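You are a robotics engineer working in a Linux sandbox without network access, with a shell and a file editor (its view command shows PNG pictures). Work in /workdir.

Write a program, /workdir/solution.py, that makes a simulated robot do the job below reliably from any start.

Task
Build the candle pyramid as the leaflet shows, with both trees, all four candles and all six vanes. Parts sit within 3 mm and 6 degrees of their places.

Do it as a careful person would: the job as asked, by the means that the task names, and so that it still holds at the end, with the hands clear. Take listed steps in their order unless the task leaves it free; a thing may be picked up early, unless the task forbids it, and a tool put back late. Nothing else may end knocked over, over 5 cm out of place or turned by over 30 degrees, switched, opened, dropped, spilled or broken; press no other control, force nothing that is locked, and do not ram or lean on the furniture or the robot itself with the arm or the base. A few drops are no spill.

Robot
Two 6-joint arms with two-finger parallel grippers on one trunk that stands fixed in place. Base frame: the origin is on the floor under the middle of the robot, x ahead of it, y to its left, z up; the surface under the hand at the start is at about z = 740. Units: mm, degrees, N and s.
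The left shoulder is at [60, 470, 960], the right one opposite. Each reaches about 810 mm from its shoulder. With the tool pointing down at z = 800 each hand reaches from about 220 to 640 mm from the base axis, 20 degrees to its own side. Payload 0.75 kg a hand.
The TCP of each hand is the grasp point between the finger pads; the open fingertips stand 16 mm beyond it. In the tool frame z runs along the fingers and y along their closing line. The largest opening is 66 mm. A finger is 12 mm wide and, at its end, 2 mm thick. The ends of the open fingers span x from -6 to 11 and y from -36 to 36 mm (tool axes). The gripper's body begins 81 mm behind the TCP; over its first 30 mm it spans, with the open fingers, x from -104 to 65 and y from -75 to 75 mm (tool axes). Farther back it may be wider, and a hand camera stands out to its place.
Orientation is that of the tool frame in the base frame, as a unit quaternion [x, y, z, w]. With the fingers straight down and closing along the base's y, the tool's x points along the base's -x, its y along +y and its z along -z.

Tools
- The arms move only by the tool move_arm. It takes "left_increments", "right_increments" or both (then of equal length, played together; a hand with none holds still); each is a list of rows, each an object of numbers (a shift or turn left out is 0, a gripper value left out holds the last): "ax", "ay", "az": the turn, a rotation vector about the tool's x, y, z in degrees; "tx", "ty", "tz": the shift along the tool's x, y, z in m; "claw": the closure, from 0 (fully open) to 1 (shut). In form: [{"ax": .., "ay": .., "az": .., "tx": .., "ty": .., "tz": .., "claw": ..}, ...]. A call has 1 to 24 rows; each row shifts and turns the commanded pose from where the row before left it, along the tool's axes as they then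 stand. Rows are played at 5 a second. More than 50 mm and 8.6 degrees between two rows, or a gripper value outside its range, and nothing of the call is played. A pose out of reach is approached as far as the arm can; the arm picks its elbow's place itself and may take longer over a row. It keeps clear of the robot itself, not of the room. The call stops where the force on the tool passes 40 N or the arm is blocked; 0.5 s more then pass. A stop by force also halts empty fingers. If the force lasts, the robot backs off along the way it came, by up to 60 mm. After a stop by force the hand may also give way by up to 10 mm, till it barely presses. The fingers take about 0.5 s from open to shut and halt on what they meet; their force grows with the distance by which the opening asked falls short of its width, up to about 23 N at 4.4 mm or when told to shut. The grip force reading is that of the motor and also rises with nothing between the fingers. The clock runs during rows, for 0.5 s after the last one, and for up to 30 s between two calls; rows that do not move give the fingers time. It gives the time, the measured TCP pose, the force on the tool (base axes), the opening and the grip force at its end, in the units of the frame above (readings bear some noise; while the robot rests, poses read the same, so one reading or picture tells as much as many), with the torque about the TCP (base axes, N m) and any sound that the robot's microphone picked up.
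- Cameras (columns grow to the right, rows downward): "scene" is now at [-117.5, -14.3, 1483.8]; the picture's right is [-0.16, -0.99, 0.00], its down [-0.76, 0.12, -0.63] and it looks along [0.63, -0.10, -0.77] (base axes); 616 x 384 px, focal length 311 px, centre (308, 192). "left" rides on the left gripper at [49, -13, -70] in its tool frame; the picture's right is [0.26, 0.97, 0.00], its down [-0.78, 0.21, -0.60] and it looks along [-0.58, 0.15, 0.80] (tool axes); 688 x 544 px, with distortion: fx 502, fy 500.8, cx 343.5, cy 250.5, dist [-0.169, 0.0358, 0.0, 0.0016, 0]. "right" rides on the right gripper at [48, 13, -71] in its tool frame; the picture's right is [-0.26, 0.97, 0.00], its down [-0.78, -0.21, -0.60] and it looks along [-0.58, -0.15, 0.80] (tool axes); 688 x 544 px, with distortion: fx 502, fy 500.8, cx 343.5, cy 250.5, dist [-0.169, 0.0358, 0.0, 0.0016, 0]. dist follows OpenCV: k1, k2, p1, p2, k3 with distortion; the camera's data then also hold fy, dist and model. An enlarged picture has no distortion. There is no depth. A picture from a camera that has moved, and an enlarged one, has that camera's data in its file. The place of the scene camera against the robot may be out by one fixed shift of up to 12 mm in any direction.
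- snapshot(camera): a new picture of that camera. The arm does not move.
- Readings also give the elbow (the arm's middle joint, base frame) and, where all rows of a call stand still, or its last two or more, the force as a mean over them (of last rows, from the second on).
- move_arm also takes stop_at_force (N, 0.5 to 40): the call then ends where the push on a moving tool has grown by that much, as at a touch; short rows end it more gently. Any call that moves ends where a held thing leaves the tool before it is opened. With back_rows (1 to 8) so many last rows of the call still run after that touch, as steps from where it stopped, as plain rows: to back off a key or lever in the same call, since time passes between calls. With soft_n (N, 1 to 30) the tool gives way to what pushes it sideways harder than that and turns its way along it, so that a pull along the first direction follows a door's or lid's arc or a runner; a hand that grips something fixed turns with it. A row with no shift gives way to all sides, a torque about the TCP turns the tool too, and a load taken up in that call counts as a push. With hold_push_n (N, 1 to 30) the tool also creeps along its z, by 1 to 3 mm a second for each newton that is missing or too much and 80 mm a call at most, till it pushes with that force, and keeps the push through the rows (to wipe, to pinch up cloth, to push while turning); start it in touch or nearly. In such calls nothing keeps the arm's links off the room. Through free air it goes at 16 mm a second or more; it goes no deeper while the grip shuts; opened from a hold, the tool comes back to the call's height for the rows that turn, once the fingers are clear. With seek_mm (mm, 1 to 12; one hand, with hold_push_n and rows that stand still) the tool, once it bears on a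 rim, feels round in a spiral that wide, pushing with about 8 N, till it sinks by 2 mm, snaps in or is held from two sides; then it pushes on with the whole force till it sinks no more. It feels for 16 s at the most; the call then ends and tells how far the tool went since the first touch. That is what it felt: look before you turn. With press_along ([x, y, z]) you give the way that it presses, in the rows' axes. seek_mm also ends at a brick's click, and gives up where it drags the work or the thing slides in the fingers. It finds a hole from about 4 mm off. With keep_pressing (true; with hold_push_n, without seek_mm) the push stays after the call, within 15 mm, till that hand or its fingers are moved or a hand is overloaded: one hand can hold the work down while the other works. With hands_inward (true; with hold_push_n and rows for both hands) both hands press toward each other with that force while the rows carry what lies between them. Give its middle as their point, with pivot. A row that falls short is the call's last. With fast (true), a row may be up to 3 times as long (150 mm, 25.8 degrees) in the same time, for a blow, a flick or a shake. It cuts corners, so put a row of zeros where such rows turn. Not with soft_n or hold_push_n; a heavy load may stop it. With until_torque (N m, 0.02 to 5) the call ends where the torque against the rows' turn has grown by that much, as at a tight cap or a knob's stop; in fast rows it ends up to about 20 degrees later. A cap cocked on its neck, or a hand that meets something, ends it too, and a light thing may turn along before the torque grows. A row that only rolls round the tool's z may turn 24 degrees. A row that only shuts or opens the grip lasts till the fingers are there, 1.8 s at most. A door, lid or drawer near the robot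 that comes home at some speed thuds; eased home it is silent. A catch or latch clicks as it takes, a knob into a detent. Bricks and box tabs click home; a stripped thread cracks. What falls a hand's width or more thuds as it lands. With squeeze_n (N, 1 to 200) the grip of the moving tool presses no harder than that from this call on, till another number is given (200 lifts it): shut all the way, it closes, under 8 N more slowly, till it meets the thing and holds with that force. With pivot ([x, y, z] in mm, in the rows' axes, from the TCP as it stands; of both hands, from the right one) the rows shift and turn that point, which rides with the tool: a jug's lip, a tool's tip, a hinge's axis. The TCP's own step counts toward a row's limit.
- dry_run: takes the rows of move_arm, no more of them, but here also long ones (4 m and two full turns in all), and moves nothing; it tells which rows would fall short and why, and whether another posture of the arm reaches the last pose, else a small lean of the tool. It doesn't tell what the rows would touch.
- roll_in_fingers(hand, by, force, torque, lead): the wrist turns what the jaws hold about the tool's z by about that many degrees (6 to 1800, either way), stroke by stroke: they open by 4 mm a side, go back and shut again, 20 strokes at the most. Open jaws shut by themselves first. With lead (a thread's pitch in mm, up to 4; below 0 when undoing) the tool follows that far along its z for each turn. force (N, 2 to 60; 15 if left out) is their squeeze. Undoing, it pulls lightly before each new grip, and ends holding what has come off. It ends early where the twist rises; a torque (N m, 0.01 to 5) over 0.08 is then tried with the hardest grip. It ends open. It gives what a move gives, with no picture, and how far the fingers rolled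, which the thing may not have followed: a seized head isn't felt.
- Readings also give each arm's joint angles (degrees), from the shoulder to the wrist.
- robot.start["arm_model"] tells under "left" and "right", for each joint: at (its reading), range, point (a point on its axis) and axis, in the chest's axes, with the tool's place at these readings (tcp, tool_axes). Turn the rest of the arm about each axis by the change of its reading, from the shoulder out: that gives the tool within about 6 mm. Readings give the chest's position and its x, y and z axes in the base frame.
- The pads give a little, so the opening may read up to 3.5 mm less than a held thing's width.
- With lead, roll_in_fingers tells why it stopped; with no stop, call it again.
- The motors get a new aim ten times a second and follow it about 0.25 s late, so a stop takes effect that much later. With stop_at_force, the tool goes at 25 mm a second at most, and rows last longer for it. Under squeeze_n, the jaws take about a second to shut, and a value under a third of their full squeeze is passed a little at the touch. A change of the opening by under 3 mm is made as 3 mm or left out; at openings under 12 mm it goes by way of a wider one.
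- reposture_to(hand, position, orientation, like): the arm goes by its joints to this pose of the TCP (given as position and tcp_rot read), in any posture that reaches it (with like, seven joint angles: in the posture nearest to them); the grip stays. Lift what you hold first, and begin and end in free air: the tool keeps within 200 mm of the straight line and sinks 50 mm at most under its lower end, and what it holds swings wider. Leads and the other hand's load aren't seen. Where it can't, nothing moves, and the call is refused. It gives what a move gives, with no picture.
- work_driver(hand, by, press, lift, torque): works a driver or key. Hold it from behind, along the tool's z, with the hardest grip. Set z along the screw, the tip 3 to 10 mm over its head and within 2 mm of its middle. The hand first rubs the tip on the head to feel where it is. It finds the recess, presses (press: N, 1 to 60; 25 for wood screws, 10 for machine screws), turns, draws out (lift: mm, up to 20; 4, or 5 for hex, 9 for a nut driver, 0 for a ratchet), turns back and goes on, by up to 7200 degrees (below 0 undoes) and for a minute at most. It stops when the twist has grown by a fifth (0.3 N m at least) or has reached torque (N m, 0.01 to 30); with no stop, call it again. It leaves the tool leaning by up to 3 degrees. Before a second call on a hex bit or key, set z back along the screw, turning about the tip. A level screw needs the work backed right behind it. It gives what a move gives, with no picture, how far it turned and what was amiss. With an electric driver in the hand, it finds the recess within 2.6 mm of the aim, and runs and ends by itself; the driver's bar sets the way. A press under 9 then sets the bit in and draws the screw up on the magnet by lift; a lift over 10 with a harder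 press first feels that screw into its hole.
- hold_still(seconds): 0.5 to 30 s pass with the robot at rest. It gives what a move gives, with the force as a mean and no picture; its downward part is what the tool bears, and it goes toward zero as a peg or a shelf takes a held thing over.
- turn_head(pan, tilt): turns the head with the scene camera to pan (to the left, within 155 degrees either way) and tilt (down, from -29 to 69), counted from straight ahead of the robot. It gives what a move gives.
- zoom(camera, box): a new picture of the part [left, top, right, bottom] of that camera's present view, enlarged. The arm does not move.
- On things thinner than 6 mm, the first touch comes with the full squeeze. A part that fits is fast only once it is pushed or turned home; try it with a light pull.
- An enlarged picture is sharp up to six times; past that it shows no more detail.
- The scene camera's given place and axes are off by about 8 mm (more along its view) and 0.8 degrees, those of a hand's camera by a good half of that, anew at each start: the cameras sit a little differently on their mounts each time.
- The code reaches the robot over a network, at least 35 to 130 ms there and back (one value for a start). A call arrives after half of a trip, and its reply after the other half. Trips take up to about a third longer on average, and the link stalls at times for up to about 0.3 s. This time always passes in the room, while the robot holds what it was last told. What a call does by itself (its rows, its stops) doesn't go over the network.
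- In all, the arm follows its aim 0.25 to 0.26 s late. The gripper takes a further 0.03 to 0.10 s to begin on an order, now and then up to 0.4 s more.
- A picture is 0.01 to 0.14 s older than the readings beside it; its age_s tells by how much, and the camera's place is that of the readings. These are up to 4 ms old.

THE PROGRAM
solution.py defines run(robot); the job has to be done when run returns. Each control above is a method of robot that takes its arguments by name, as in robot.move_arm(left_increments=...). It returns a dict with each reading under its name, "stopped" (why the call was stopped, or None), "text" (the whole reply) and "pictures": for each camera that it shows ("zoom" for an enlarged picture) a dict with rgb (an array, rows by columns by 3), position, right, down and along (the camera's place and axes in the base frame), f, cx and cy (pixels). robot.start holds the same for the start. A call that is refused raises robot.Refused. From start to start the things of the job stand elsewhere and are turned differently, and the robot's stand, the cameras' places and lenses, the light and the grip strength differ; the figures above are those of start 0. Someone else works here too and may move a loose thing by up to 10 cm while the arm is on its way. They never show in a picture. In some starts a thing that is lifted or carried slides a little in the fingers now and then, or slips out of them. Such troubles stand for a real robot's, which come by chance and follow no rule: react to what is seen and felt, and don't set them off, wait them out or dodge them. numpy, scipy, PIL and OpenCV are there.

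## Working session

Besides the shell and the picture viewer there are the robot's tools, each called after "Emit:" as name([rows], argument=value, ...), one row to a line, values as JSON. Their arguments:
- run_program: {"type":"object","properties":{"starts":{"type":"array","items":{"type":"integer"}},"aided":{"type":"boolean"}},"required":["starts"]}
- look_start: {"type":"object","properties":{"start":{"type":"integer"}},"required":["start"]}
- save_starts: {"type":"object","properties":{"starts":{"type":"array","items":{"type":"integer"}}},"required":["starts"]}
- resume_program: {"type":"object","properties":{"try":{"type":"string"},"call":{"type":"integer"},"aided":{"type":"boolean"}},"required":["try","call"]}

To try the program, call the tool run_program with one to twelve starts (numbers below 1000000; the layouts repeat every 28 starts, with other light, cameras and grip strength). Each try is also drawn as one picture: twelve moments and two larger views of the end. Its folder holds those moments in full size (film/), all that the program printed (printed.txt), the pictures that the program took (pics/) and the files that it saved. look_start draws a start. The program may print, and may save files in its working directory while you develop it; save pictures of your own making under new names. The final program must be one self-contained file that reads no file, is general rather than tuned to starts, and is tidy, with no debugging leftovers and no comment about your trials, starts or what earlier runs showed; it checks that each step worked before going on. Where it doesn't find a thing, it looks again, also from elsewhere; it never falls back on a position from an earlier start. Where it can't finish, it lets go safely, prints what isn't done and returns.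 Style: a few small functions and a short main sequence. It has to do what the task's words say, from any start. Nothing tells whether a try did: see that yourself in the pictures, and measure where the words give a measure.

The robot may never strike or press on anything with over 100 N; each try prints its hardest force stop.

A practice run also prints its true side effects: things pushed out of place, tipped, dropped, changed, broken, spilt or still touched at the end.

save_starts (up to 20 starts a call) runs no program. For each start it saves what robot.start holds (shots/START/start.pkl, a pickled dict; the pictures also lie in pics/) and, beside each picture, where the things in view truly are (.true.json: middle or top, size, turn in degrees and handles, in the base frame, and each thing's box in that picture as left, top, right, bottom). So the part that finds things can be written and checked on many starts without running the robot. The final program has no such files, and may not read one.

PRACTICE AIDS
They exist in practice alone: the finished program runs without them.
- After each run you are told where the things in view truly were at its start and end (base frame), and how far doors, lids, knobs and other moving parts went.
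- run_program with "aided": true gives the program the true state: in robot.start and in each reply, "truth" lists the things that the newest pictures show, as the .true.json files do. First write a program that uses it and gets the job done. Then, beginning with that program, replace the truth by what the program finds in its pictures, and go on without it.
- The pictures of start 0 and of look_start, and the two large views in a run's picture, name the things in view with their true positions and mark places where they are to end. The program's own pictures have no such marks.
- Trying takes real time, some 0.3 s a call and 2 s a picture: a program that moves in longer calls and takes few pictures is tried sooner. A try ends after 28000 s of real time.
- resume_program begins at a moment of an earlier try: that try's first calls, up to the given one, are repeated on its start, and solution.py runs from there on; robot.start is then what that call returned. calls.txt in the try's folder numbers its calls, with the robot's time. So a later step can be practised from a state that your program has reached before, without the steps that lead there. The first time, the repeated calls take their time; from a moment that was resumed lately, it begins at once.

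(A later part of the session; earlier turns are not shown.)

```bash
cd /workdir && cat src/a_base.py src/b_shape.py src/c_parts.py
```

```text
"""Builds the candle pyramid with two arms, guided by fitting models of the parts to camera pictures.

Lengths are in mm and angles in degrees. A pose is a 4 x 4 matrix in the robot's base frame.
"""
import itertools

import cv2
import numpy as np
from scipy.linalg import block_diag
from scipy.spatial import ConvexHull, cKDTree
from scipy.spatial.transform import Rotation

TABLE = 740.0
UP = np.array([0.0, 0.0, 1.0])


class Trouble(Exception):
    """A step did not go as planned."""


# ---------------------------------------------------------------- poses

def unit(v):
    return v / np.maximum(np.linalg.norm(v, axis=-1, keepdims=True), 1e-12)


def shift(x=0.0, y=0.0, z=0.0):
    pose = np.eye(4)
    pose[:3, 3] = x, y, z
    return pose


def turn(axis, angle):
    i, j = {"x": (1, 2), "y": (2, 0), "z": (0, 1)}[axis]
    c, s = np.cos(np.radians(angle)), np.sin(np.radians(angle))
    pose = np.eye(4)
    pose[i, i], pose[i, j], pose[j, i], pose[j, j] = c, -s, s, c
    return pose


def inverse(pose):
    out = np.eye(4)
    out[:3, :3] = pose[:3, :3].T
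    out[:3, 3] = -pose[:3, :3].T @ pose[:3, 3]
    return out


def carry(pose, points):
    return np.asarray(points, float) @ pose[:3, :3].T + pose[:3, 3]


def nudged(pose, step):
    """The pose shifted by step[:3] and turned about its own origin by step[3:], both in outer axes."""
    out = pose.copy()
    out[:3, :3] = Rotation.from_rotvec(step[3:], degrees=True).as_matrix() @ pose[:3, :3]
    out[:3, 3] += step[:3]
    return out


def offset(pose, origin):
    """The step that nudges origin into pose."""
    spin = Rotation.from_matrix(pose[:3, :3] @ origin[:3, :3].T).as_rotvec(degrees=True)
    return np.r_[pose[:3, 3] - origin[:3, 3], spin]


def angle_between(a, b):
    return np.degrees(np.arccos(np.clip(np.sum(unit(a) * unit(b), axis=-1), -1, 1)))


def heading(v):
    return np.degrees(np.arctan2(v[1], v[0]))


def wrapped(angle, period=360.0):
    return (angle + period / 2) % period - period / 2


# ---------------------------------------------------------------- solids

MATERIALS = "table board base pale wood white red green brass wall robot".split()
FLOOR, BOARD, BASE, PALE, WOOD, WHITE, RED, GREEN, BRASS, WALL, ROBOT = range(len(MATERIALS))


class Lathe:
    """A solid of revolution; its profile of (radius, height) runs from the foot outward and up."""

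    def __init__(self, material, profile, at=(0.0, 0.0)):
        self.material, self.at = material, np.array([*at, 0.0])
        self.profile = np.array(profile, float)
        self.low, self.high = self.profile[:-1], self.profile[1:]
        self.normals = unit(self.high - self.low)[:, ::-1] * [1, -1]
        ring = np.radians(np.arange(0, 360, 15))
        self.corners = np.vstack([self.place(np.tile(p, (len(ring), 1)), ring) for p in self.profile])

    def place(self, profile, angle):
        return np.c_[profile[:, 0] * np.cos(angle), profile[:, 0] * np.sin(angle), profile[:, 1]] + self.at

    def hit(self, eye, rays):
        """How far each ray goes before it meets the solid."""
        eye = eye - self.at
        (r0, z0), (r1, z1) = self.low.T, self.high.T
        flat = np.abs(z1 - z0) < 1e-6
        slope = (r1 - r0) / np.where(flat, np.inf, z1 - z0)
        dx, dy, dz = rays.T[:, :, None]
        r = r0 + slope * (eye[2] - z0)
        a = dx * dx + dy * dy - (slope * dz) ** 2
        b = dx * eye[0] + dy * eye[1] - r * slope * dz
        with np.errstate(all="ignore"):
            root = np.sqrt(b * b - a * (eye[0] ** 2 + eye[1] ** 2 - r * r))
            side = np.stack([(-b - root) / a, (-b + root) / a])
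            on_side = ~flat & ((eye[2] + side * dz - z0) * (eye[2] + side * dz - z1) <= 0) & (side > 0)
            face = (z0 - eye[2]) / dz
            reach = np.hypot(eye[0] + face * dx, eye[1] + face * dy)
            on_face = flat & ((reach - r0) * (reach - r1) <= 0) & (face > 0)
        return np.minimum(np.where(on_side, side, np.inf).min((0, 2)), np.where(on_face, face, np.inf).min(1))

    def edges(self, eye, spacing):
        """Points on the outline seen from eye, with their tangents and outward normals."""
        eye, found = eye - self.at, []
        away, towards = max(np.hypot(*eye[:2]), 1e-6), np.arctan2(eye[1], eye[0])

        def add(profile, angle, along, normal):
            c, s, one = np.cos(angle), np.sin(angle), np.ones(len(angle))
            tangent = np.c_[-s, c, 0 * c] if along is None else np.c_[along[0] * c, along[0] * s, along[1] * one]
            found.append(np.c_[self.place(profile, angle), tangent, normal[0] * c, normal[0] * s, normal[1] * one])

        for low, high, normal in zip(self.low, self.high, self.normals):
            count = int(np.linalg.norm(high - low) / spacing + 0.6)
            grazing = (normal @ low - normal[1] * eye[2]) / (normal[0] * away) if abs(normal[0]) > 1e-6 else 2
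            if count and abs(grazing) < 1:
                line = low + np.outer((np.arange(count) + 0.5) / count, high - low)
                for side in (-1, 1):
                    add(line, np.full(count, towards + side * np.arccos(grazing)), unit(high - low), normal)
        before, after = self.normals[[0, *range(len(self.low))]], self.normals[[*range(len(self.low)), -1]]
        before[0], after[-1] = (0, -1), (0, 1)
        for point, one, two in zip(self.profile, before, after):
            if point[0] > 0.3 and one[0] * two[1] - one[1] * two[0] > 0.05:
                count = max(8, int(2 * np.pi * point[0] / spacing))
                angle = towards + (np.arange(count) + 0.5) * 2 * np.pi / count
                sight = np.c_[away * np.cos(angle - towards) - point[0], np.full(count, eye[2] - point[1])]
                angle = angle[(sight @ one) * (sight @ two) < 0]
                add(np.tile(point, (len(angle), 1)), angle, None, unit(one + two))
        return np.vstack(found) if found else np.zeros((0, 9))


class Block:
    """The convex solid around some points."""

    def __init__(self, material, points):
        hull = ConvexHull(points)
        self.material, self.corners = material, hull.points[hull.vertices]
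        self.planes = np.unique(hull.equations.round(5), axis=0)
        ridges = []
        for i, (corners, others) in enumerate(zip(hull.simplices, hull.neighbors)):
            for k, j in enumerate(others):
                one, two = hull.equations[i, :3], hull.equations[j, :3]
                if i < j and one @ two < 0.9999:
                    ridges.append([*hull.points[np.delete(corners, k)], one, two])
        self.ridges = np.array(ridges)

    def hit(self, eye, rays):
        rate = rays @ self.planes[:, :3].T
        with np.errstate(all="ignore"):
            cross = -(self.planes[:, :3] @ eye + self.planes[:, 3]) / rate
        enter, leave = np.where(rate < 0, cross, -np.inf).max(1), np.where(rate >= 0, cross, np.inf).min(1)
        return np.where((enter < leave) & (enter > 0), enter, np.inf)

    def edges(self, eye, spacing):
        start, end, one, two = self.ridges.transpose(1, 0, 2)
        outline = np.sum(one * (eye - start), 1) * np.sum(two * (eye - start), 1) < 0
        counts = (np.linalg.norm(end - start, axis=1) / spacing + 0.6).astype(int) * outline
        ridge = np.repeat(np.arange(len(counts)), counts)
        share = (np.arange(len(ridge)) - np.repeat(np.cumsum(counts) - counts, counts) + 0.5) / counts[ridge]
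        span = (end - start)[ridge]
        return np.c_[start[ridge] + share[:, None] * span, unit(span), unit(one + two)[ridge]]


def box(material, xs, ys, zs, pose=np.eye(4)):
    return Block(material, carry(pose, list(itertools.product(xs, ys, zs))))


class Frame:
    """Something with a pose, which may ride on another frame."""

    def __init__(self, pose, parent=None):
        self.local, self.parent = pose, parent

    @property
    def pose(self):
        return self.local if self.parent is None else self.parent.pose @ self.local

    @pose.setter
    def pose(self, pose):
        self.local = pose if self.parent is None else inverse(self.parent.pose) @ pose

    @property
    def position(self):
        return self.pose[:3, 3]

    def ride_on(self, parent):
        pose, self.parent = self.pose, parent
        self.pose = pose

    def rides_on(self, frame):
        return frame is self or (self.parent is not None and self.parent.rides_on(frame))


class Body(Frame):
    """A frame with a shape."""

    def __init__(self, name, solids, pose, parent=None):
        super().__init__(pose, parent)
        self.name, self.solids = name, solids
        self.corners = np.vstack([solid.corners for solid in solids])
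        self.middle = (self.corners.min(0) + self.corners.max(0)) / 2
        self.radius = np.linalg.norm(self.corners - self.middle, axis=1).max() + 1

    @property
    def centre(self):
        return carry(self.pose, self.middle)


def cast(bodies, eye, rays):
    """What unit rays meet first: the distance, the material and the solid's number (100 a body)."""
    with np.errstate(all="ignore"):
        depth = np.where(rays[:, 2] < 0, (TABLE - eye[2]) / rays[:, 2], 1e5)
    material, number = np.full(len(rays), FLOOR), np.full(len(rays), -1)
    for i, body in enumerate(bodies):
        back = inverse(body.pose)
        origin, turned = carry(back, eye), rays @ back[:3, :3].T
        towards = body.middle - origin
        near = np.flatnonzero(towards @ towards - np.maximum(turned @ towards, 0) ** 2 < body.radius ** 2)
        for k, solid in enumerate(body.solids if len(near) else ()):
            reach = solid.hit(origin, turned[near])
            first = reach < depth[near]
            depth[near[first]], material[near[first]], number[near[first]] = reach[first], solid.material, 100 * i + k
    return depth, material, number


COLOURS = [(m, 1.0, (np.log(np.array(c) + 4.0).mean(), np.log((c[0] + 4) / (c[1] + 4)), np.log((c[2] + 4) / (c[1] + 4))), (sl, 0, sa, 0, 0, sb))
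           for m, c, sl, sa, sb in [
    (FLOOR, (65, 100, 90), .4, .15, .08), (BOARD, (88, 68, 46), .3, .09, .1), (BASE, (110, 58, 32), .35, .12, .12),
    (PALE, (170, 145, 98), .25, .08, .1), (WOOD, (160, 110, 60), .3, .1, .1), (WHITE, (180, 170, 155), .25, .07, .08),
    (RED, (130, 20, 20), .4, .35, .2), (GREEN, (22, 55, 25), .4, .2, .2), (BRASS, (115, 75, 15), .45, .2, .3),
    (WALL, (165, 162, 160), .3, .06, .06), (ROBOT, (24, 24, 22), .45, .1, .12)]]

CUPS = [(70.7 * a, 70.7 * b) for a in (1, -1) for b in (1, -1)]
DOWELS = [(75.0, 0.0), (-75.0, 0.0)]


def finger(side):
    sections = [(15.5, 1, 6, 0, 2), (-24, -16.5, 17, 3, 21), (-50, -27, 27, 6, 27), (-73, -20, 20, 6, 30)]
    return [Block(ROBOT, [(x, side * y, z) for z, *spans in sections for x in spans[:2] for y in spans[2:]])]


SHAPES = {
    "base": [Lathe(BASE, [(0, 0), (124.7, 0), (125, 6.5), (119.5, 20), (0, 20)]),
             Lathe(BRASS, [(0, 20), (11.9, 20), (11.9, 22), (0, 22)]),
             Lathe(WALL, [(0, 20), (3, 20), (3, 39.2), (2.2, 40), (0, 40)]),
             *(Lathe(PALE, [(0, 20), (4, 20), (4, 35), (3, 36), (0, 36)], at) for at in DOWELS),
             *(Lathe(BRASS, [(0, 20), (16.8, 20), (16.8, 21.6), (10.5, 21.6), (10.5, 35.5), (9, 35.5), (7.5, 34),
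                             (7.5, 22), (0, 22)], at) for at in CUPS)],
    "palm": [box(ROBOT, (-20, 20), (-75, 75), (-99, -73)), box(ROBOT, (-40, 24), (-28, 28), (-200, -86)),
             Block(ROBOT, [(x, y, z) for x, z in ((-40, -115), (-40, -133), (-75, -136), (-115, -116), (-104, -95))
                           for y in (-25, 25)])],
    "left finger": finger(1),
    "right finger": finger(-1),
}
```

```bash
cd /workdir && cat src/d_vision.py src/e_kin.py
```

```text
# ---------------------------------------------------------------- pictures

def tones(rgb):
    """Brightness and two colour ratios, as logarithms."""
    r, g, b = np.log(np.moveaxis(rgb, -1, 0) + 4.0)
    return np.stack([(r + g + b) / 3, r - g, b - g], -1)


def colour_table():
    """For each colour of a coarse cube, the chance that it belongs to each material."""
    levels = (np.arange(CUBE) + 0.5) ** 2 * 255 / CUBE ** 2
    tone = tones(np.stack(np.meshgrid(levels, levels, levels, indexing="ij"), -1)).reshape(-1, 3)
    density = np.zeros((len(tone), len(MATERIALS)))
    for material, weight, mean, spread in COLOURS:
        whiten = np.linalg.inv(np.array([[spread[0], 0, 0], [spread[1], spread[2], 0], spread[3:]]))
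        distance = np.sum(((tone - mean) @ whiten.T) ** 2, 1)
        density[:, material] += weight * np.linalg.det(whiten) * (1 + distance / 8) ** -5.5
    return (density / (density.sum(1, keepdims=True) + 0.02)).astype(np.float32)


CUBE = 64
CHANCES = colour_table()


def colour_index(rgb):
    level = np.minimum(np.sqrt(np.maximum(rgb, 0) / 255) * CUBE, CUBE - 1).astype(np.int32)
    return (level[..., 0] * CUBE + level[..., 1]) * CUBE + level[..., 2]


def camera_pose(shot):
    pose = shift(*shot["position"])
    pose[:3, :3] = Rotation.from_matrix(np.c_[shot["right"], shot["down"], shot["along"]]).as_matrix()
    return pose


class Picture:
    """A picture without distortion and colour cast, taken by the camera whose frame is given."""

    def __init__(self, shot, camera, gain=1.0, grippers=()):
        self.camera, self.f, self.middle = camera, shot["f"], np.array([shot["cx"], shot["cy"]], float)
        self.grippers = list(grippers)
        rgb = shot["rgb"].astype(np.float32)
        if "dist" in shot:
            lens = np.array([[self.f, 0, shot["cx"]], [0, shot["fy"], shot["cy"]], [0, 0, 1]])
            self.middle = self.middle + 40
            ideal = np.array([[self.f, 0, self.middle[0]], [0, self.f, self.middle[1]], [0, 0, 1]])
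            size = rgb.shape[1] + 80, rgb.shape[0] + 80
            maps = cv2.initUndistortRectifyMap(lens, np.array(shot["dist"], float), None, ideal, size, cv2.CV_32FC1)
            rgb = cv2.remap(rgb, *maps, cv2.INTER_LINEAR, borderValue=(20, 20, 20))
        else:
            self.middle = self.middle - 0.5
        self.rgb = cv2.GaussianBlur(rgb * np.float32(gain), (0, 0), 0.6)
        self.size = np.array(rgb.shape[1::-1])

    def project(self, points):
        seen = carry(inverse(self.camera.pose), points)
        return self.middle + self.f * seen[..., :2] / np.maximum(seen[..., 2:], 1.0)

    def rays(self, pixels):
        flat = (np.asarray(pixels, float) - self.middle) / self.f
        return unit(np.concatenate([flat, np.ones(flat.shape[:-1] + (1,))], -1)) @ self.camera.pose[:3, :3].T

    def on_level(self, pixels, height):
        """Where the sight lines of some pixels meet a level plane."""
        eye, rays = self.camera.position, self.rays(pixels)
        return eye + rays * (height - eye[2]) / rays[..., 2:]

    def shows(self, pixels, margin=3):
        return np.all((pixels >= margin) & (pixels < self.size - 1 - margin), -1)

    def sample(self, pixels):
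        pixels = pixels.astype(np.float32)
        return cv2.remap(self.rgb, pixels[..., 0], pixels[..., 1], cv2.INTER_LINEAR, borderValue=(20, 20, 20))

    def chances(self):
        return CHANCES[colour_index(self.rgb)]

    def scale(self, point):
        """Pixels to the mm at a point."""
        return self.f / max(np.linalg.norm(point - self.camera.position), 30.0)


class Outline:
    """Points on the outline of a body that nothing hides in a picture."""

    def __init__(self, picture, body, scene, most=260):
        self.picture, self.body = picture, body
        eye, pose = picture.camera.position, body.pose
        spacing = max(3.5 / picture.scale(body.centre), 12 * body.radius / most)
        edges = [solid.edges(carry(inverse(pose), eye), spacing) for solid in body.solids]
        solid = np.repeat(np.arange(len(edges)), [len(e) for e in edges])
        edges = np.vstack(edges)
        points = carry(pose, edges[:, :3])
        pixels = picture.project(points)
        shown = picture.shows(pixels) & ((points - eye) @ picture.camera.pose[:3, 2] > 15)
        edges, solid, points, pixels = edges[shown], solid[shown], points[shown], pixels[shown]
        along = unit(picture.project(points + 0.01 * edges[:, 3:6] @ pose[:3, :3].T) - pixels)
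        outward = picture.project(points + 0.01 * edges[:, 6:] @ pose[:3, :3].T) - pixels
        normals = along[:, ::-1] * [1, -1]
        normals *= np.where(np.sum(normals * outward, 1) < 0, -1, 1)[:, None]
        bodies = [body] + [other for other in scene + picture.grippers if other is not body]
        probes = np.vstack([pixels - 0.7 * normals, pixels + 2.0 * normals])
        depth, material, number = (a.reshape(2, -1) for a in cast(bodies, eye, picture.rays(probes)))
        slack = 1.0 + 8.0 / picture.scale(body.centre)
        clear = (number[0] == solid) & (depth[1] > np.linalg.norm(points - eye, axis=1) - slack)
        clear &= material[0] != material[1]
        self.points, self.normals, self.solid = edges[clear, :3], normals[clear], solid[clear]
        self.inner, self.outer = material[0][clear], material[1][clear]

    def pixels(self):
        return self.picture.project(carry(self.body.pose, self.points))

    def measure(self, width):
        """Looks across the outline, within width pixels, for the step from the body's colour to another."""
        pixels, count = self.pixels(), len(self.points)
        self.found, self.weight, self.hidden = pixels, np.zeros(count), np.zeros(count, bool)
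        if not count:
            return
        steps = np.arange(-int(width) - 3, int(width) + 4)
        line = pixels[:, None] + steps[:, None] * self.normals[:, None]
        side = self.normals[:, None, ::-1] * [1, -1]
        rgb = sum(self.picture.sample(line + k * side) for k in (-1, 0, 1)) / 3
        index, row = colour_index(rgb), np.arange(count)
        own, dark = CHANCES[index, self.inner[:, None]], CHANCES[index, ROBOT]
        dark = dark * ((self.inner != ROBOT) & (self.outer != ROBOT))[:, None]
        slope = np.linalg.norm(rgb[:, 2:] - rgb[:, :-2], axis=2)
        before, here, after = slope[:, 1:-3], slope[:, 2:-2], slope[:, 3:-1]
        inside = np.maximum(own[:, :-6], own[:, 1:-5])
        outside = np.minimum(own[:, 5:-1], own[:, 6:])
        score = np.maximum(inside - outside, 0) * (1 - np.maximum(dark[:, 5:-1], dark[:, 6:]))
        score = score * here / (here + 8) * (here >= before) * (here > after)
        best = np.argmax(score * np.exp(-(steps[3:-3] / (width + 1.0)) ** 2), 1)
        a, b, c = before[row, best], here[row, best], after[row, best]
        distance = steps[3:-3][best] + np.clip(0.5 * (a - c) / np.minimum(a - 2 * b + c, -1e-6), -0.5, 0.5)
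        self.found = pixels + distance[:, None] * self.normals
        self.weight = np.where(score[row, best] > 0.15, score[row, best], 0)
        self.hidden = dark[:, len(steps) // 2 - 2:len(steps) // 2 + 4].max(1) > 0.6

    def misses(self):
        return np.sum((self.found - self.pixels()) * self.normals, 1)

    def gradient(self, frame):
        """How the outline moves across itself, in pixels, for a nudge of the frame."""
        sign = self.body.rides_on(frame) - self.picture.camera.rides_on(frame)
        if not sign:
            return np.zeros((len(self.points), 6))
        camera, points = self.picture.camera.pose, carry(self.body.pose, self.points)
        seen = carry(inverse(camera), points)
        pull = np.c_[self.normals, -np.sum(self.normals * seen[:, :2], 1) / seen[:, 2]]
        pull = (pull * self.picture.f / seen[:, 2:]) @ camera[:3, :3].T
        return sign * np.c_[pull, np.radians(np.cross(points - frame.position, pull))]


# ---------------------------------------------------------------- fitting

def line_up(picture, outlines, reach, roll):
    """The turn of the camera that best lays the outlines on the picture's colours, and how well they then lie."""
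    pixels = np.vstack([o.pixels() for o in outlines])
    normals = np.vstack([o.normals for o in outlines])
    inner = np.concatenate([o.inner for o in outlines])
    if len(pixels) < 10:
        return np.zeros(6), 0.0
    shrink = max(1, int(reach / 14))
    chances = cv2.blur(picture.chances(), (shrink + 1, shrink + 1))[::shrink, ::shrink]
    span = int(reach / shrink) + 1
    chances = np.pad(chances, ((2 * span + 8,) * 2, (2 * span + 8,) * 2, (0, 0)))
    pick = np.linspace(0, len(pixels) - 1, min(len(pixels), 500)).astype(int)
    pixels, normals, inner = pixels[pick], normals[pick], inner[pick]
    middle, window = pixels.mean(0), np.arange(-span, span + 1)
    stride = np.degrees(1.5 * shrink / (pixels.std(0).max() + 1))
    best = -np.inf, None, None
    for angle in np.arange(-int(roll / stride), int(roll / stride) + 1) * stride:
        turned = ((pixels - middle) @ turn("z", angle)[:2, :2].T + middle) / shrink + 2 * span + 8
        score = 0.0
        for side in (1, -1):
            spot = np.rint(turned - side * 1.6 * normals).astype(int)
            u, v = np.clip(spot, span, np.array(chances.shape[1::-1]) - span - 1).T
            score = score + side * chances[v[:, None, None] + window[:, None], u[:, None, None] + window,
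                                           inner[:, None, None]].mean(0)
        score = score - 0.02 * (window[:, None] ** 2 + window ** 2) / span ** 2
        v, u = np.unravel_index(score.argmax(), score.shape)
        if score[v, u] > best[0]:
            best = score[v, u], angle, np.array([window[u], window[v]]) * shrink
    score, angle, slide = best
    moved = (pixels - middle) @ turn("z", angle)[:2, :2].T + middle + slide
    spin = Rotation.align_vectors(picture.rays(pixels), picture.rays(moved))[0]
    return np.r_[0, 0, 0, spin.as_rotvec(degrees=True)], score


def spread(shifts, turns):
    """The covariance of a pose from its standard deviations."""
    return np.diag(np.r_[np.ones(3) * shifts, np.ones(3) * turns] ** 2)


class Loose:
    """A frame that a fit may move, held to where it was expected by its covariance."""

    def __init__(self, frame, covariance):
        self.frame, self.home, self.covariance = frame, frame.local, covariance

    def strain(self):
        frame = self.frame
        return offset(frame.pose, self.home if frame.parent is None else frame.parent.pose @ self.home)

    def slopes(self, outline):
        return outline.gradient(self.frame)

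    def move(self, step):
        self.frame.pose = nudged(self.frame.pose, step)


def fit(pictures, bodies, scene, unknowns, widths=(8, 4, 2)):
    """Moves the unknowns till the bodies' outlines lie on the pictures' edges, and gives the outlines."""
    stiffness = block_diag(*(np.linalg.inv(unknown.covariance) for unknown in unknowns))
    ends = np.cumsum([len(unknown.covariance) for unknown in unknowns])
    for width in widths:
        outlines = [Outline(p, b, scene) for p in pictures for b in bodies if in_view(p, b)]
        outlines = [outline for outline in outlines if len(outline.points)]
        for outline in outlines:
            outline.measure(width)
        for _ in range(3):
            normal, push = stiffness.copy(), -stiffness @ np.concatenate([u.strain() for u in unknowns])
            for outline in outlines:
                miss, slopes = outline.misses(), np.hstack([u.slopes(outline) for u in unknowns])
                blur = np.hypot(0.5, 0.12 * outline.picture.scale(outline.body.centre))
                weight = outline.weight / (1 + (miss / max(0.35 * width, blur)) ** 2) ** 2
                weight = weight / (blur ** 2 * (2 + outline.weight.sum() / 30))
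                normal += slopes.T @ (weight[:, None] * slopes)
                push += slopes.T @ (weight * miss)
            for unknown, step in zip(unknowns, np.split(np.linalg.solve(normal, push), ends[:-1])):
                unknown.move(step)
    for unknown, variances in zip(unknowns, np.split(np.diag(np.linalg.inv(normal)), ends[:-1])):
        unknown.doubt = np.sqrt(variances)
    return outlines


def in_view(picture, body):
    seen = carry(inverse(picture.camera.pose), body.centre)
    margin = body.radius * 1.5 * picture.f / max(seen[2], 1.0)
    return seen[2] > -body.radius and (seen[2] < 1.5 * body.radius or picture.shows(picture.project(body.centre), -margin))


def agreement(outlines, body=None):
    """The share of the outline, where the robot doesn't hide it, that lies on an edge; and that many points."""
    hits = total = 0
    for outline in outlines:
        if body in (None, outline.body):
            limit = np.hypot(1.1, 0.3 * outline.picture.scale(outline.body.centre))
            close = (outline.weight > 0) & (np.abs(outline.misses()) < limit)
            hits, total = hits + close.sum(), total + (close | ~outline.hidden).sum()
    return hits / max(total, 1), hits


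# ---------------------------------------------------------------- arm geometry

SIDES = {"left": -1, "right": 1}
SHOULDERS = {"left": np.array([60.0, 470.0, 960.0]), "right": np.array([60.0, -470.0, 960.0])}
UPPER_ARM, CRANK, FOREARM, HAND = np.hypot(60, 300), np.degrees(np.arctan2(60, 300)), 300.0, 200.0
LOWEST_JOINTS = np.array([-170.0, -100, 17, -170, 9, -170])
HIGHEST_JOINTS = np.array([170.0, 67, 165, 170, 122, 170])


def links(side, q):
    """The pose after each joint of an arm, and last that of the tool."""
    s = SIDES[side]
    steps = [shift(*SHOULDERS[side]) @ turn("z", s * q[0]), turn("y", q[1]), shift(60, 0, 300) @ turn("y", q[2]),
             shift(z=FOREARM) @ turn("z", s * q[3]), turn("y", q[4]), turn("z", s * q[5]), shift(z=HAND)]
    return list(itertools.accumulate(steps, np.matmul))


def tool_pose(side, q):
    return links(side, q)[-1]


def joint_axes(side, q):
    """The pose of each joint's link and the direction of its axis."""
    poses = links(side, q)[:6]
    return poses, np.array([p[:3, 1] if k in (1, 2, 4) else SIDES[side] * p[:3, 2] for k, p in enumerate(poses)])


def jacobian(side, q, point):
    """The nudge of a frame at a point of the hand for one degree of each joint."""
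    poses, axes = joint_axes(side, q)
    return np.c_[np.radians(np.cross(axes, [point - p[:3, 3] for p in poses])), axes].T


def joints_for(side, poses):
    """Joint angles for tool poses, with the elbow up and the wrist bent forward; not a number if too far."""
    s, axes = SIDES[side], poses[..., :3, :3]
    x, y, z = np.moveaxis(poses[..., :3, 3] - HAND * axes[..., 2] - SHOULDERS[side], -1, 0)
    waist, out = np.arctan2(y, x), np.hypot(x, y)
    with np.errstate(invalid="ignore"):
        elbow = np.arccos((out ** 2 + z ** 2 - UPPER_ARM ** 2 - FOREARM ** 2) / (2 * UPPER_ARM * FOREARM))
    lean = np.arctan2(out, z) - np.arctan2(FOREARM * np.sin(elbow), UPPER_ARM + FOREARM * np.cos(elbow))
    cw, sw, cf, sf = np.cos(waist), np.sin(waist), np.cos(lean + elbow), np.sin(lean + elbow)
    forearm = np.moveaxis(np.array([[cw * cf, sw * cf, -sf], [-sw, cw, 0 * cw], [cw * sf, sw * sf, cf]]), (0, 1), (-2, -1))
    wrist = forearm @ axes
    q = np.stack([s * waist, lean, elbow, s * np.arctan2(wrist[..., 1, 2], wrist[..., 0, 2]),
                  np.arccos(np.clip(wrist[..., 2, 2], -1, 1)), s * np.arctan2(wrist[..., 2, 1], -wrist[..., 2, 0])], -1)
    return np.degrees(q) + [0, -CRANK, CRANK, 0, 0, 0]


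def read_pose(reply, side):
    pose = shift(*reply[side + "_position"])
    pose[:3, :3] = Rotation.from_quat(reply[side + "_tcp_rot"]).as_matrix()
    return pose


def read_joints(reply, side):
    """The joint angles of a reply, refined by the tool's pose, which is read more finely."""
    q = np.delete(reply[side + "_joint angles"], 2)
    pose, trust = tool_pose(side, q), np.array([0.3, 0.3, 0.3, 0.8, 0.8, 0.8])
    slopes = np.vstack([trust[:, None] * jacobian(side, q, pose[:3, 3]), np.eye(6)])
    return q + np.linalg.lstsq(slopes, np.r_[trust * offset(read_pose(reply, side), pose), np.zeros(6)], rcond=None)[0]
```

```bash
cd /workdir && cat src/f_arm.py dev/dv.py dev/sf.py dev/cal4.py dev/lib0.py dev/rec.py
```

```text
# ---------------------------------------------------------------- arms

WIDEST = 66.0


class Stance(Frame):
    """A hand as it stood at one reading, with its camera and its gripper."""

    def __init__(self, arm, joints, opening):
        super().__init__(np.eye(4))
        self.arm, self.joints, self.drift = arm, joints, arm.stance.drift if arm.stance else np.zeros(6)
        self.camera = Frame(arm.mount, self)
        self.gripper = [Body("palm", SHAPES["palm"], np.eye(4), self),
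                        Body("finger", SHAPES["left finger"], shift(y=opening / 2), self),
                        Body("finger", SHAPES["right finger"], shift(y=-opening / 2), self)]
        self.update()

    def update(self):
        self.local = nudged(tool_pose(self.arm.side, self.joints + self.arm.errors), self.drift)
        self.camera.local = self.arm.mount


class Friction:
    """How far each joint trails its command: a sag, plus or minus half of the friction's band."""

    def __init__(self):
        self.state = np.array([[0, -0.9, -0.2, 0, 0, 0], [0.16, 0.65, 0.4, 0.2, 0.25, 0.2]]).T
        self.doubt = np.array([np.diag([0.5, 0.35 * band]) ** 2 for band in self.state[:, 1]])

    def lag(self, ways):
        return self.state[:, 0] + ways * self.state[:, 1]

    def learn(self, ways, shortfall, travel):
        self.doubt[:, 0, 0] += (0.002 + 1.5e-4 * min(travel, 40) ** 2) * np.array([0.1, 1, 0.7, 0.3, 0.3, 0.2])
        self.doubt[:, 1, 1] += 2e-4 * self.state[:, 1] ** 2 * (1 + min(travel, 40))
        for k in np.flatnonzero(ways):
            seen = np.array([1, ways[k]])
            gain = self.doubt[k] @ seen / (seen @ self.doubt[k] @ seen + (0.08, 0.08, 0.13, 0.22, 0.2, 0.22)[k] ** 2)
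            self.state[k] += gain * np.clip(shortfall[k], -1, 1)
            self.doubt[k] -= np.outer(gain, seen @ self.doubt[k])
        self.state[:, 1] = np.maximum(self.state[:, 1], 0.05)


class Arm:
    """Knows where its hand truly is, and leads it there against the friction in the joints."""

    def __init__(self, robot, side):
        self.robot, self.side, self.friction = robot, side, Friction()
        self.load = self.stance = self.other = None
        self.errors = np.zeros(6)
        self.mount = inverse(read_pose(robot.start, side)) @ camera_pose(robot.start["pictures"][side])
        self.note(robot.start)
        self.command = self.stance.joints + self.friction.lag(0)

    @property
    def pose(self):
        return self.stance.pose

    @property
    def joints(self):
        return self.stance.joints + self.errors

    def note(self, reply):
        self.opening, self.force = reply[self.side + "_opening"], np.array(reply[self.side + "_contact_force"])
        self.stance = Stance(self, read_joints(reply, self.side), self.opening)
        if self.load is not None:
            self.load.parent = self.stance

    def joints_at(self, poses):
        """The true joint angles that put the hand at poses near its present one."""
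        spin = Rotation.from_rotvec(-self.stance.drift[3:], degrees=True).as_matrix()
        poses = np.array(poses)
        poses[..., :3, :3], poses[..., :3, 3] = spin @ poses[..., :3, :3], poses[..., :3, 3] - self.stance.drift[:3]
        return joints_for(self.side, poses)

    def rows_to(self, joints, ways, stride):
        way = np.linspace(self.command, joints - self.errors + self.friction.lag(ways), 7)
        poses = [tool_pose(self.side, q) for q in way]
        steps = np.array([offset(b, a) for a, b in zip(poses, poses[1:])])
        count = 6 * max(np.linalg.norm(steps[:, :3], axis=1).max() / stride,
                        np.linalg.norm(steps[:, 3:], axis=1).max() / 7.5, np.abs(way[1] - way[0]).max() / 11)
        poses = [tool_pose(self.side, q) for q in np.linspace(way[0], way[-1], int(count) + 2)]
        self.command = way[-1]
        steps = [offset(inverse(a) @ b, np.eye(4)) / [1000, 1000, 1000, 1, 1, 1] for a, b in zip(poses, poses[1:])]
        return [dict(zip(("tx", "ty", "tz", "ax", "ay", "az"), step.tolist())) for step in steps]

    def play(self, rows):
        for first in range(0, len(rows), 24):
            reply = self.robot.move_arm(**{self.side + "_increments": rows[first:first + 24]})
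            self.note(reply)
            self.other.note(reply)
            if reply["stopped"]:
                self.command = self.stance.joints + self.friction.lag(0)
                raise Trouble(f"the {self.side} arm was stopped: {reply['stopped']}")

    def follow(self, path, free=True, stride=42.0):
        """Goes through joint angles. In free air it learns how the joints trail."""
        if not np.isfinite(path).all():
            raise Trouble(f"the {self.side} arm cannot reach there")
        rows, last, travel = [], self.joints, np.abs(path[-1] - self.joints).max()
        for joints in path:
            ways = np.sign(joints - last) * (np.abs(joints - last) > (0.025, 0.025, 0.04, 0.12, 0.12, 0.12))
            rows, last = rows + self.rows_to(joints, ways, stride), np.where(ways, joints, last)
        self.play(rows + [{}, {}])
        if free:
            self.friction.learn(ways, path[-1] - self.joints, travel)

    def line(self, goal, stride=8.0, free=True):
        """Goes straight to a pose near by."""
        step = offset(goal, self.pose)
        count = int(max(np.linalg.norm(step[:3]) / stride, np.linalg.norm(step[3:]) / 4)) + 1
        self.follow(self.joints_at([nudged(self.pose, step * (k + 1) / count) for k in range(count)]), free)

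    def miss(self, goal, point=(0, 0, 0)):
        """The nudge about a point of the hand that is still wanting."""
        return offset(goal @ shift(*point), self.pose @ shift(*point))

    def slide(self, step):
        """Shifts the command without turning it, which is the finest move that the arm can make."""
        command = tool_pose(self.side, self.command)
        joints = joints_for(self.side, shift(*step) @ command)
        if not np.isfinite(joints).all():
            raise Trouble(f"the {self.side} arm cannot reach there")
        self.command = joints
        self.play([dict(zip(("tx", "ty", "tz"), (step @ command[:3, :3] / 1000).tolist())), {}, {}])

    def open_to(self, opening):
        self.play([{"claw": float(np.clip(1 - opening / WIDEST, 0, 1))}])


class Calibration:
    """The errors of an arm's joint readings and of its camera's mount, as the unknown of a fit."""
    covariance = block_diag(2.5 ** 2 * np.eye(6), spread(3.5, 0.5))

    def __init__(self, arm):
        self.arm, self.home, self.stances = arm, arm.mount, []

    def strain(self):
        return np.r_[self.arm.errors, offset(self.arm.mount, self.home)]

    def slopes(self, outline):
        stance = outline.picture.camera.parent
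        if stance not in self.stances:
            return np.zeros((len(outline.points), 12))
        by_joint = jacobian(self.arm.side, stance.joints + self.arm.errors, stance.position)
        axes = stance.pose[:3, :3]
        return np.c_[outline.gradient(stance) @ by_joint, outline.gradient(stance.camera) @ block_diag(axes, axes)]

    def move(self, step):
        self.arm.errors, self.arm.mount = self.arm.errors + step[:6], nudged(self.arm.mount, step[6:])
        for stance in {*self.stances, self.arm.stance}:
            stance.update()


class Drift:
    """What is left of the error of one stance, as the unknown of a fit."""

    def __init__(self, stance, covariance):
        self.stance, self.covariance = stance, covariance

    def strain(self):
        return self.stance.drift

    def slopes(self, outline):
        return outline.gradient(self.stance)

    def move(self, step):
        self.stance.drift = self.stance.drift + step
        self.stance.update()
import sys; sys.path.insert(0,'/workdir/dev')
from env import *
globals().update(load(os.environ.get('MODS','abcd')))
from PIL import Image, ImageDraw
def draw(pic,outlines,scale=1,crop=None):
    im=np.clip(pic.rgb,0,255).astype(np.uint8).copy()
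    if scale!=1: im=cv2.resize(im,None,fx=scale,fy=scale,interpolation=cv2.INTER_CUBIC)
    allp=[]
    for o in outlines:
        if o.picture is not pic: continue
        px=o.pixels(); allp.append(px); m=o.misses() if hasattr(o,'found') else np.zeros(len(px)); w=getattr(o,'weight',np.ones(len(px)))
        for p,mm,ww in zip(px,m,w):
            c=(255,0,255) if ww==0 else ((0,255,0) if abs(mm)<1 else (0,160,255))
            q=np.rint((p+0.5)*scale-0.5).astype(int)
            if 0<=q[0]<im.shape[1]-1 and 0<=q[1]<im.shape[0]-1: im[q[1]:q[1]+2,q[0]:q[0]+2]=c
    if crop and allp:
        P=np.vstack(allp)*scale; a=np.maximum(P.min(0)-crop,0).astype(int); b=(P.max(0)+crop).astype(int); im=im[a[1]:b[1],a[0]:b[0]]
    return im
def sheet(ims,out='/workdir/pics/a.png',width=1900,maxh=1500):
    x=y=h=0; pos=[]
    for im in ims:
        if x+im.shape[1]>width and x: x=0;y+=h;h=0
        pos.append((x,y)); x+=im.shape[1]+2; h=max(h,im.shape[0]+2)
    W=max(p[0]+i.shape[1] for p,i in zip(pos,ims)); M=Image.new('RGB',(W,y+h))
    for p,i in zip(pos,ims): M.paste(Image.fromarray(i),p)
    if M.height>maxh: M=M.resize((int(M.width*maxh/M.height),maxh),Image.LANCZOS)
    M.save(out)
def shot(d): return list(d['pictures'].values())[0]
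def shape_fit(make,params,bodies,pictures,scene,free,fixed=(),rounds=6,width=4,sig=1.0,verbose=True):
    """joint fit of shape params and poses"""
    names=[k for k in params if k not in fixed]; P=dict(params); frames=list(free); homes=[f.pose for f in frames]
    def setshape(P):
        s=make(**P)
        for b in bodies: b.solids=s; b.corners=np.vstack([x.corners for x in s]); b.middle=(b.corners.min(0)+b.corners.max(0))/2; b.radius=np.linalg.norm(b.corners-b.middle,axis=1).max()+1
    for it in range(rounds):
        setshape(P); w=max(2,width*(1-it/(rounds-1)))
        outs=[o for o in (Outline(p,b,scene,most=900) for p in pictures for b in scene if in_view(p,b)) if len(o.points)]
        for o in outs: o.measure(w*max(1,o.picture.scale(o.body.centre)/2))
        from scipy.spatial import cKDTree
        def dist(o,solids):
            eye=carry(inverse(o.body.pose),o.picture.camera.position); d=np.zeros(len(o.points))
            for k in np.unique(o.solid):
                e=solids[k].edges(eye,0.25); m=o.solid==k
                if not len(e): continue
                X=carry(o.body.pose,e[:,:3]); px=o.picture.project(X); t=unit(o.picture.project(X+0.01*e[:,3:6]@o.body.pose[:3,:3].T)-px)
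                j=cKDTree(e[:,:3]).query(o.points[m])[1]; n=t[j][:,::-1]*[1,-1]; n*=np.sign(np.sum(n*o.normals[m],1))[:,None]
                d[m]=np.sum((px[j]-o.pixels()[m])*n,1)
            return d
        var=[make(**{**P,k:P[k]+0.05}) for k in names]
        N=6*len(frames)+len(names); H=np.zeros((N,N)); g=np.zeros(N)
        for i,f in enumerate(frames):
            S=np.linalg.inv(free[f]); H[6*i:6*i+6,6*i:6*i+6]=S; g[6*i:6*i+6]=-S@offset(f.pose,homes[i])
        for i,k in enumerate(names): H[6*len(frames)+i,6*len(frames)+i]=1/sig**2; g[6*len(frames)+i]=-(P[k]-params[k])/sig**2/4
        for o in outs:
            m=o.misses(); sc=o.picture.scale(o.body.centre)
            Js=np.zeros((len(m),len(names)))
            if o.body in bodies:
                d0=dist(o,o.body.solids); Js=np.stack([np.clip((dist(o,v)-d0)/0.05,-80*sc,80*sc) for v in var],1)
            J=np.hstack([o.gradient(f) for f in frames]+[Js]); W=o.weight/(1+(m/(0.4*w*max(1,sc/2)))**2)**2/(0.25+(0.08*sc)**2)/3
            H+=J.T@(W[:,None]*J); g+=J.T@(W*m)
        x=np.linalg.solve(H,g)
        for i,f in enumerate(frames): f.pose=nudged(f.pose,x[6*i:6*i+6])
        for i,k in enumerate(names): P[k]+=float(np.clip(x[6*len(frames)+i],-1.5,1.5))
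    setshape(P); sd=np.sqrt(np.diag(np.linalg.inv(H)))[6*len(frames):]
    if verbose: print('  '.join(f'{k}={P[k]:.2f}({s:.2f})' for k,s in zip(names,sd)))
    outs=[o for o in (Outline(p,b,scene,most=600) for p in pictures for b in scene if in_view(p,b)) if len(o.points)]
    for o in outs: o.measure(3)
    return P,outs
def logf(path): return pickle.load(open(f'/workdir/runs/{path}/log.pkl','rb'))
def table_gain(rgbs):
    px=np.vstack([r[::4,::4].reshape(-1,3) for r in rgbs]).astype(float); t=tones(px)
    m=(t[:,1]<-0.15)&(t[:,1]>-0.75)&(t[:,2]<0.12)&(t[:,2]>-0.35)&(t[:,0]>3.9)
    return np.array([68,104,95])/np.median(px[m],0)
def qread(d,side): return np.delete(np.array(d[side+'_joint angles']),2)
class Lazy(dict):
    def __getitem__(s,k):
        v=dict.__getitem__(s,k)
        return cv2.imdecode(np.frombuffer(v,np.uint8),1) if k=='rgb' and isinstance(v,bytes) else v
def rlog(path):
    p=glob.glob(f'/workdir/runs/{path}*/log.pkl')[0]; L=pickle.load(open(p,'rb'))
    for d in L:
        if d.get('pictures'): d['pictures']={c:Lazy(v) for c,v in d['pictures'].items()}
    return L
class Fake:
    Refused=type('Refused',(Exception,),{})
    def __init__(s,L): s.L=L; s.start=L[0]; s.i=0
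    def __getattr__(s,name):
        def f(**k):
            s.i+=1; d=s.L[s.i]; assert d['call']==name,(s.i,d['call'],name); return d
        return f
import os; os.environ['MODS']='abcdef'
from dv import *
import inspect
L=log(7); res=pickle.load(open('/workdir/dev/cal4.pkl','rb'))
def pic(i,cams={}):
    j=i
    while 'zoom' in L[j]['pictures']: j-=1
    side=list(L[j]['pictures'])[0]
    if j not in cams: cams[j]=Frame(camera_pose(shot(L[j]))@res['head']) if side=='scene' else Frame(tool_pose(side,read_joints(L[j],side)+res[side][0])@res[side][1])
    return Picture(shot(L[i]),Frame(inverse(camera_pose(shot(L[j])))@camera_pose(shot(L[i])),cams[j]),res['g'] if side=='scene' else res[side][2])
def go(make,poses,idx,fixed=(),cov=spread([1.5,1.5,.01],[.01,.01,3]),extra=(),show=None,out='a',sig=2.0,width=6,rounds=8):
    P={k:float(v.default) for k,v in inspect.signature(make).parameters.items()}
    Bs=[Body(make.__name__,make(),p) for p in poses]; pics=[pic(i) for i in idx]
    free={b:cov for b in Bs}; free.update({p.camera.parent:spread(.5,.1) if p.camera.position[2]<1400 else spread(3,.3) for p in pics})
    P,outs=shape_fit(make,P,Bs,pics,Bs+list(extra),free,fixed=fixed,sig=sig,width=width,rounds=rounds)
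    print(make.__name__,[b.position for b in Bs],agreement(outs))
    return P,Bs,[draw(p,outs,crop=15) for p in pics if any(o.picture is p for o in outs)]
at=lambda x,y,z,yaw=0: shift(x,y,z)@turn('z',yaw)
import os; os.environ['MODS']='abcdef'
from dv import *
L=logf('008_start0'); R=Fake(rlog('010')); arms={s:Arm(R,s) for s in SIDES}
B=Body('base',SHAPES['base'],shift(495,-122,740)@turn('z',-89))
T=[shot(d) for d in L if d['tag']=='tile']; g=table_gain([t['rgb'] for t in T]); head=Frame(np.eye(4)); full=shot([d for d in L if d['tag']=='full'][0]); head.pose=H0=camera_pose(full)
sp=[Picture(t,Frame(inverse(H0)@camera_pose(t),head),g) for t in T]
res={}
for s,a in arms.items():
    D=[d for d in L if d['tag']=='cal' and d['side']==s]; gs=table_gain([shot(d)['rgb'] for d in D]); C=Calibration(a); pics=[]; dr=[]
    for k,d in enumerate(D):
        t=time.time(); a.note(d); a.stance.drift=np.zeros(6); a.stance.update(); st=a.stance; p=Picture(shot(d),st.camera,gs)
        home=st.camera.pose; step,sc=line_up(p,[Outline(p,B,[B])],60 if k<3 else 20,5 if k<3 else 1); st.camera.pose=nudged(home,step)
        o=fit([p],[B],[B],[Loose(st.camera,spread(20,3))],(12,8,4,2)); ag=agreement(o); e=offset(st.camera.pose,home)
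        if ag[0]>0.4:
            C.stances.append(st); pics.append(p); st.seen=st.camera.pose
            # algebraic update
            for it in range(3):
                N=np.linalg.inv(C.covariance); b=-N@C.strain(); W=np.linalg.inv(spread(1,.15))
                for x in C.stances:
                    x.update(); ax=x.pose[:3,:3]; J=np.c_[jacobian(s,x.joints+a.errors,x.camera.position),block_diag(ax,ax)]; N=N+J.T@W@J; b=b+J.T@W@offset(x.seen,x.camera.pose)
                C.move(np.linalg.solve(N,b))
        if k<6: print(s,k,e,round(ag[0],2),round(time.time()-t,2))
    dr=[Drift(x,spread(.4,.08)) for x in C.stances]; t=time.time(); o=fit(pics,[B],[B],[C]+dr,(4,2,2))
    print(s,len(pics),a.errors,C.strain()[6:],C.doubt,np.std([x.drift for x in C.stances],0),agreement(o),gs,time.time()-t)
    res[s]=(a.errors,a.mount,gs)
hl=Loose(head,spread(10,1)); ps=[p for p in sp if in_view(p,B)]; o=fit(ps,[B],[B],[hl],(20,12,8,4,2)); print(hl.strain(),hl.doubt,agreement(o),g)
res['head']=inverse(H0)@head.pose; res['g']=g; pickle.dump(res,open('cal4.pkl','wb'))
import numpy as np, pickle, time
from scipy.spatial.transform import Rotation as Rot
np.set_printoptions(precision=2,suppress=True,linewidth=200)
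LOG=[]
def keep(tag,r,**k):
    d={a:b for a,b in r.items() if a!='text'}; d['tag']=tag; d.update(k); LOG.append(d); return r
def save():
    pickle.dump(LOG,open('log.pkl','wb'))
def pose(r,s): return Rot.from_quat(r[s+'_tcp_rot']).as_matrix(), np.array(r[s+'_position'])
def toolR(az,tilt,roll=0):
    "tool z tilted from straight down toward azimuth az"
    return (Rot.from_euler('z',az,degrees=True)*Rot.from_euler('y',180-tilt,degrees=True)*Rot.from_euler('z',roll,degrees=True)).as_matrix()
def rows_to(R0,p0,R1,p1,step=45,ang=8,claw=None,n=None):
    rv=Rot.from_matrix(R0.T@R1).as_rotvec(degrees=True)
    n=n or max(1,int(np.ceil(max(np.linalg.norm(p1-p0)/step,np.linalg.norm(rv)/ang))))
    rows=[];R=R0
    for i in range(n):
        t=R.T@(p1-p0)/n/1000; a=rv/n
        row=dict(tx=t[0],ty=t[1],tz=t[2],ax=a[0],ay=a[1],az=a[2])
        if claw is not None: row['claw']=claw
        rows.append({k:float(v) for k,v in row.items()}); R=R@Rot.from_rotvec(a,degrees=True).as_matrix()
    return rows
class Bot:
    def __init__(s,robot): s.robot=robot; s.r=robot.start
    def play(s,side,rows,**k):
        for i in range(0,len(rows),24):
            s.r=s.robot.move_arm(**{side+'_increments':rows[i:i+24]},**k)
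            if s.r['stopped']: print('STOP',s.r['stopped']); break
        return s.r
    def go(s,side,R,p,claw=None,**k):
        R0,p0=pose(s.r,side)
        return s.play(side,rows_to(R0,p0,R,np.array(p,float),claw=claw),**k)
    def by(s,side,d,n=1,still=0,**k):
        R0,p0=pose(s.r,side)
        return s.play(side,rows_to(R0,p0,R0,p0+np.array(d,float),n=n)+[{}]*still,**k)
    def snap(s,cam,tag=''):
        return keep(tag,{**s.r,**s.robot.snapshot(camera=cam)})
    def show(s,side,tag=''):
        r=s.r; print(tag,r['time'],np.array(r[side+'_position']),np.array(r[side+'_joint angles']),np.array(r[side+'_contact_force']))
def project(p,X):
    d=np.array(X,float)-p['position']; z=d@p['along']
    return p['cx']+p['f']*(d@p['right'])/z, p['cy']+p['f']*(d@p['down'])/z, z
def zoom_at(b,cam,p,X,size,tag=''):
    u,v,z=project(p,X); H,W=p['rgb'].shape[:2]
    h=max(p['f']*size/z/2,H/12); w=h*W/H
    box=[int(round(t)) for t in (u-w,v-h,u+w,v+h)]
    box=[max(box[0],0),max(box[1],0),min(box[2],W),min(box[3],H)]
    return keep(tag,{**b.r,**b.robot.zoom(camera=cam,box=box)})
SH={'left':np.array([60,470,960.]),'right':np.array([60,-470,960.])}; SG={'left':-1,'right':1}
def rz(a): c,s=np.cos(np.radians(a)),np.sin(np.radians(a)); return np.array([[c,-s,0],[s,c,0],[0,0,1]])
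def ry(a): c,s=np.cos(np.radians(a)),np.sin(np.radians(a)); return np.array([[c,0,s],[0,1,0],[-s,0,c]])
def fk(side,q):
    s=SG[side]; A=rz(s*q[0]); B=A@ry(q[1]); C=B@ry(q[2]); R=C@rz(s*q[3])@ry(q[4])@rz(s*q[5])
    return R, SH[side]+B@[60,0,300]+C@[0,0,300]+R@[0,0,200]
def ik(side,R,p):
    s=SG[side]; w=p-R[:,2]*200-SH[side]; a=np.degrees(np.arctan2(w[1],w[0])); r=np.hypot(w[0],w[1]); L=np.hypot(60,300); d=np.hypot(r,w[2])
    c=(d*d-L*L-9e4)/(2*L*300)
    if abs(c)>1: return None
    e=np.arccos(c); u=np.degrees(np.arctan2(r,w[2])-np.arctan2(300*np.sin(e),L+300*np.cos(e))); k=np.degrees(np.arctan2(60,300))
    q2=u-k; q3=np.degrees(e)+k
    M=(rz(a)@ry(q2+q3)).T@R
    return np.array([s*a,q2,q3,s*np.degrees(np.arctan2(M[1,2],M[0,2])),np.degrees(np.arccos(M[2,2])),s*np.degrees(np.arctan2(M[2,1],-M[2,0]))])
def qof(r,side): return np.delete(np.array(r[side+'_joint angles']),2)
CAMP={'left':np.array([49,-13,-70.]),'right':np.array([48,13,-71.])}
CAMA={'left':np.array([-.58,.15,.80]),'right':np.array([-.58,-.15,.80])}
def lookpose(side,X,D,az,tilt,roll=0):
    R=toolR(az,tilt,roll); return R, np.array(X,float)-R@CAMA[side]*D-R@CAMP[side]
class JBot(Bot):
    def __init__(s,robot):
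        super().__init__(robot); s.cmd={k:pose(s.r,k) for k in SH}; s.q={k:ik(k,*s.cmd[k]) for k in SH}
    def qrows(s,side,qs,claw=None,step=40,ang=7.5):
        rows=[]
        for q in qs:
            q0=s.q[side]; ps=[fk(side,q0+(q-q0)*t) for t in np.linspace(0,1,21)]
            m=max(max(np.linalg.norm(b[1]-a[1])/step,np.degrees(Rot.from_matrix(a[0].T@b[0]).magnitude())/ang) for a,b in zip(ps,ps[1:]))*20
            n=max(1,int(np.ceil(max(m,np.abs(q-q0).max()/12))))
            for i in range(1,n+1):
                P=fk(side,q0+(q-q0)*i/n); rows+=rows_to(*s.cmd[side],*P,n=1,claw=claw); s.cmd[side]=P
            s.q[side]=np.array(q,float)
        return rows
    def goq(s,side,*qs,still=0,claw=None,**k):
        return s.play(side,s.qrows(side,qs,claw)+[{}]*still,**k)
    def go(s,side,R,p,**k):
        q=ik(side,R,np.array(p,float))
        if q is None or q[4]<5 or q[4]>124 or q[1]>69 or abs(q[5])>173: print('unreachable',side,p,q); return False
        s.goq(side,q,**k); return True
def survey(b):
    b.go('left',toolR(0,0),[280,540,1100]); b.go('right',toolR(0,0),[280,-560,1100])
    b.r=b.robot.turn_head(pan=0,tilt=50)
    p=b.snap('scene','full')['pictures']['scene']; f=p['f']
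    w=616*f/1380; h=384*f/1380
    for row,vs in enumerate((-0.30,-0.035,0.23)):
        n=(4,4,4)[row]
        for k in range(n):
            u=308+(k-n/2)*(w-2)+0.03*f; v=192+vs*f
            box=[int(round(t)) for t in (max(u,0),v,min(u+w,616),v+h)]
            keep('tile',{**b.r,**b.robot.zoom(camera='scene',box=box)})
# ---- dev recorder
import pickle as _pk, time as _tm, traceback as _tb
np.set_printoptions(precision=2,suppress=True,linewidth=220)
class Rec:
    def __init__(s,robot):
        s._r=robot; s.start=robot.start; s.Refused=robot.Refused; s.log=[s._strip('start',{},robot.start)]; s.tag=None
    def _strip(s,name,k,r):
        d={a:b for a,b in r.items() if a!='pictures'}
        if r.get('pictures'): d['pictures']={c:{**p,'rgb':cv2.imencode('.png',p['rgb'],[cv2.IMWRITE_PNG_COMPRESSION,1])[1].tobytes()} for c,p in r['pictures'].items()}
        d['call']=name; d['args']=k; d['tag']=getattr(s,'tag',None) if 'tag' in s.__dict__ else None; return d
    def __getattr__(s,name):
        def f(**k):
            r=getattr(s._r,name)(**k); s.log.append(s._strip(name,k,r)); return r
        return f
    def save(s): _pk.dump(s.log,open('log.pkl','wb'))
def recorded(fn):
    def run(robot):
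        r=Rec(robot); t=_tm.process_time()
        try: fn(r)
        except Exception: _tb.print_exc(file=__import__('sys').stdout)
        finally: r.save(); print('calls',len(r.log),'cpu',round(_tm.process_time()-t))
    return run
```

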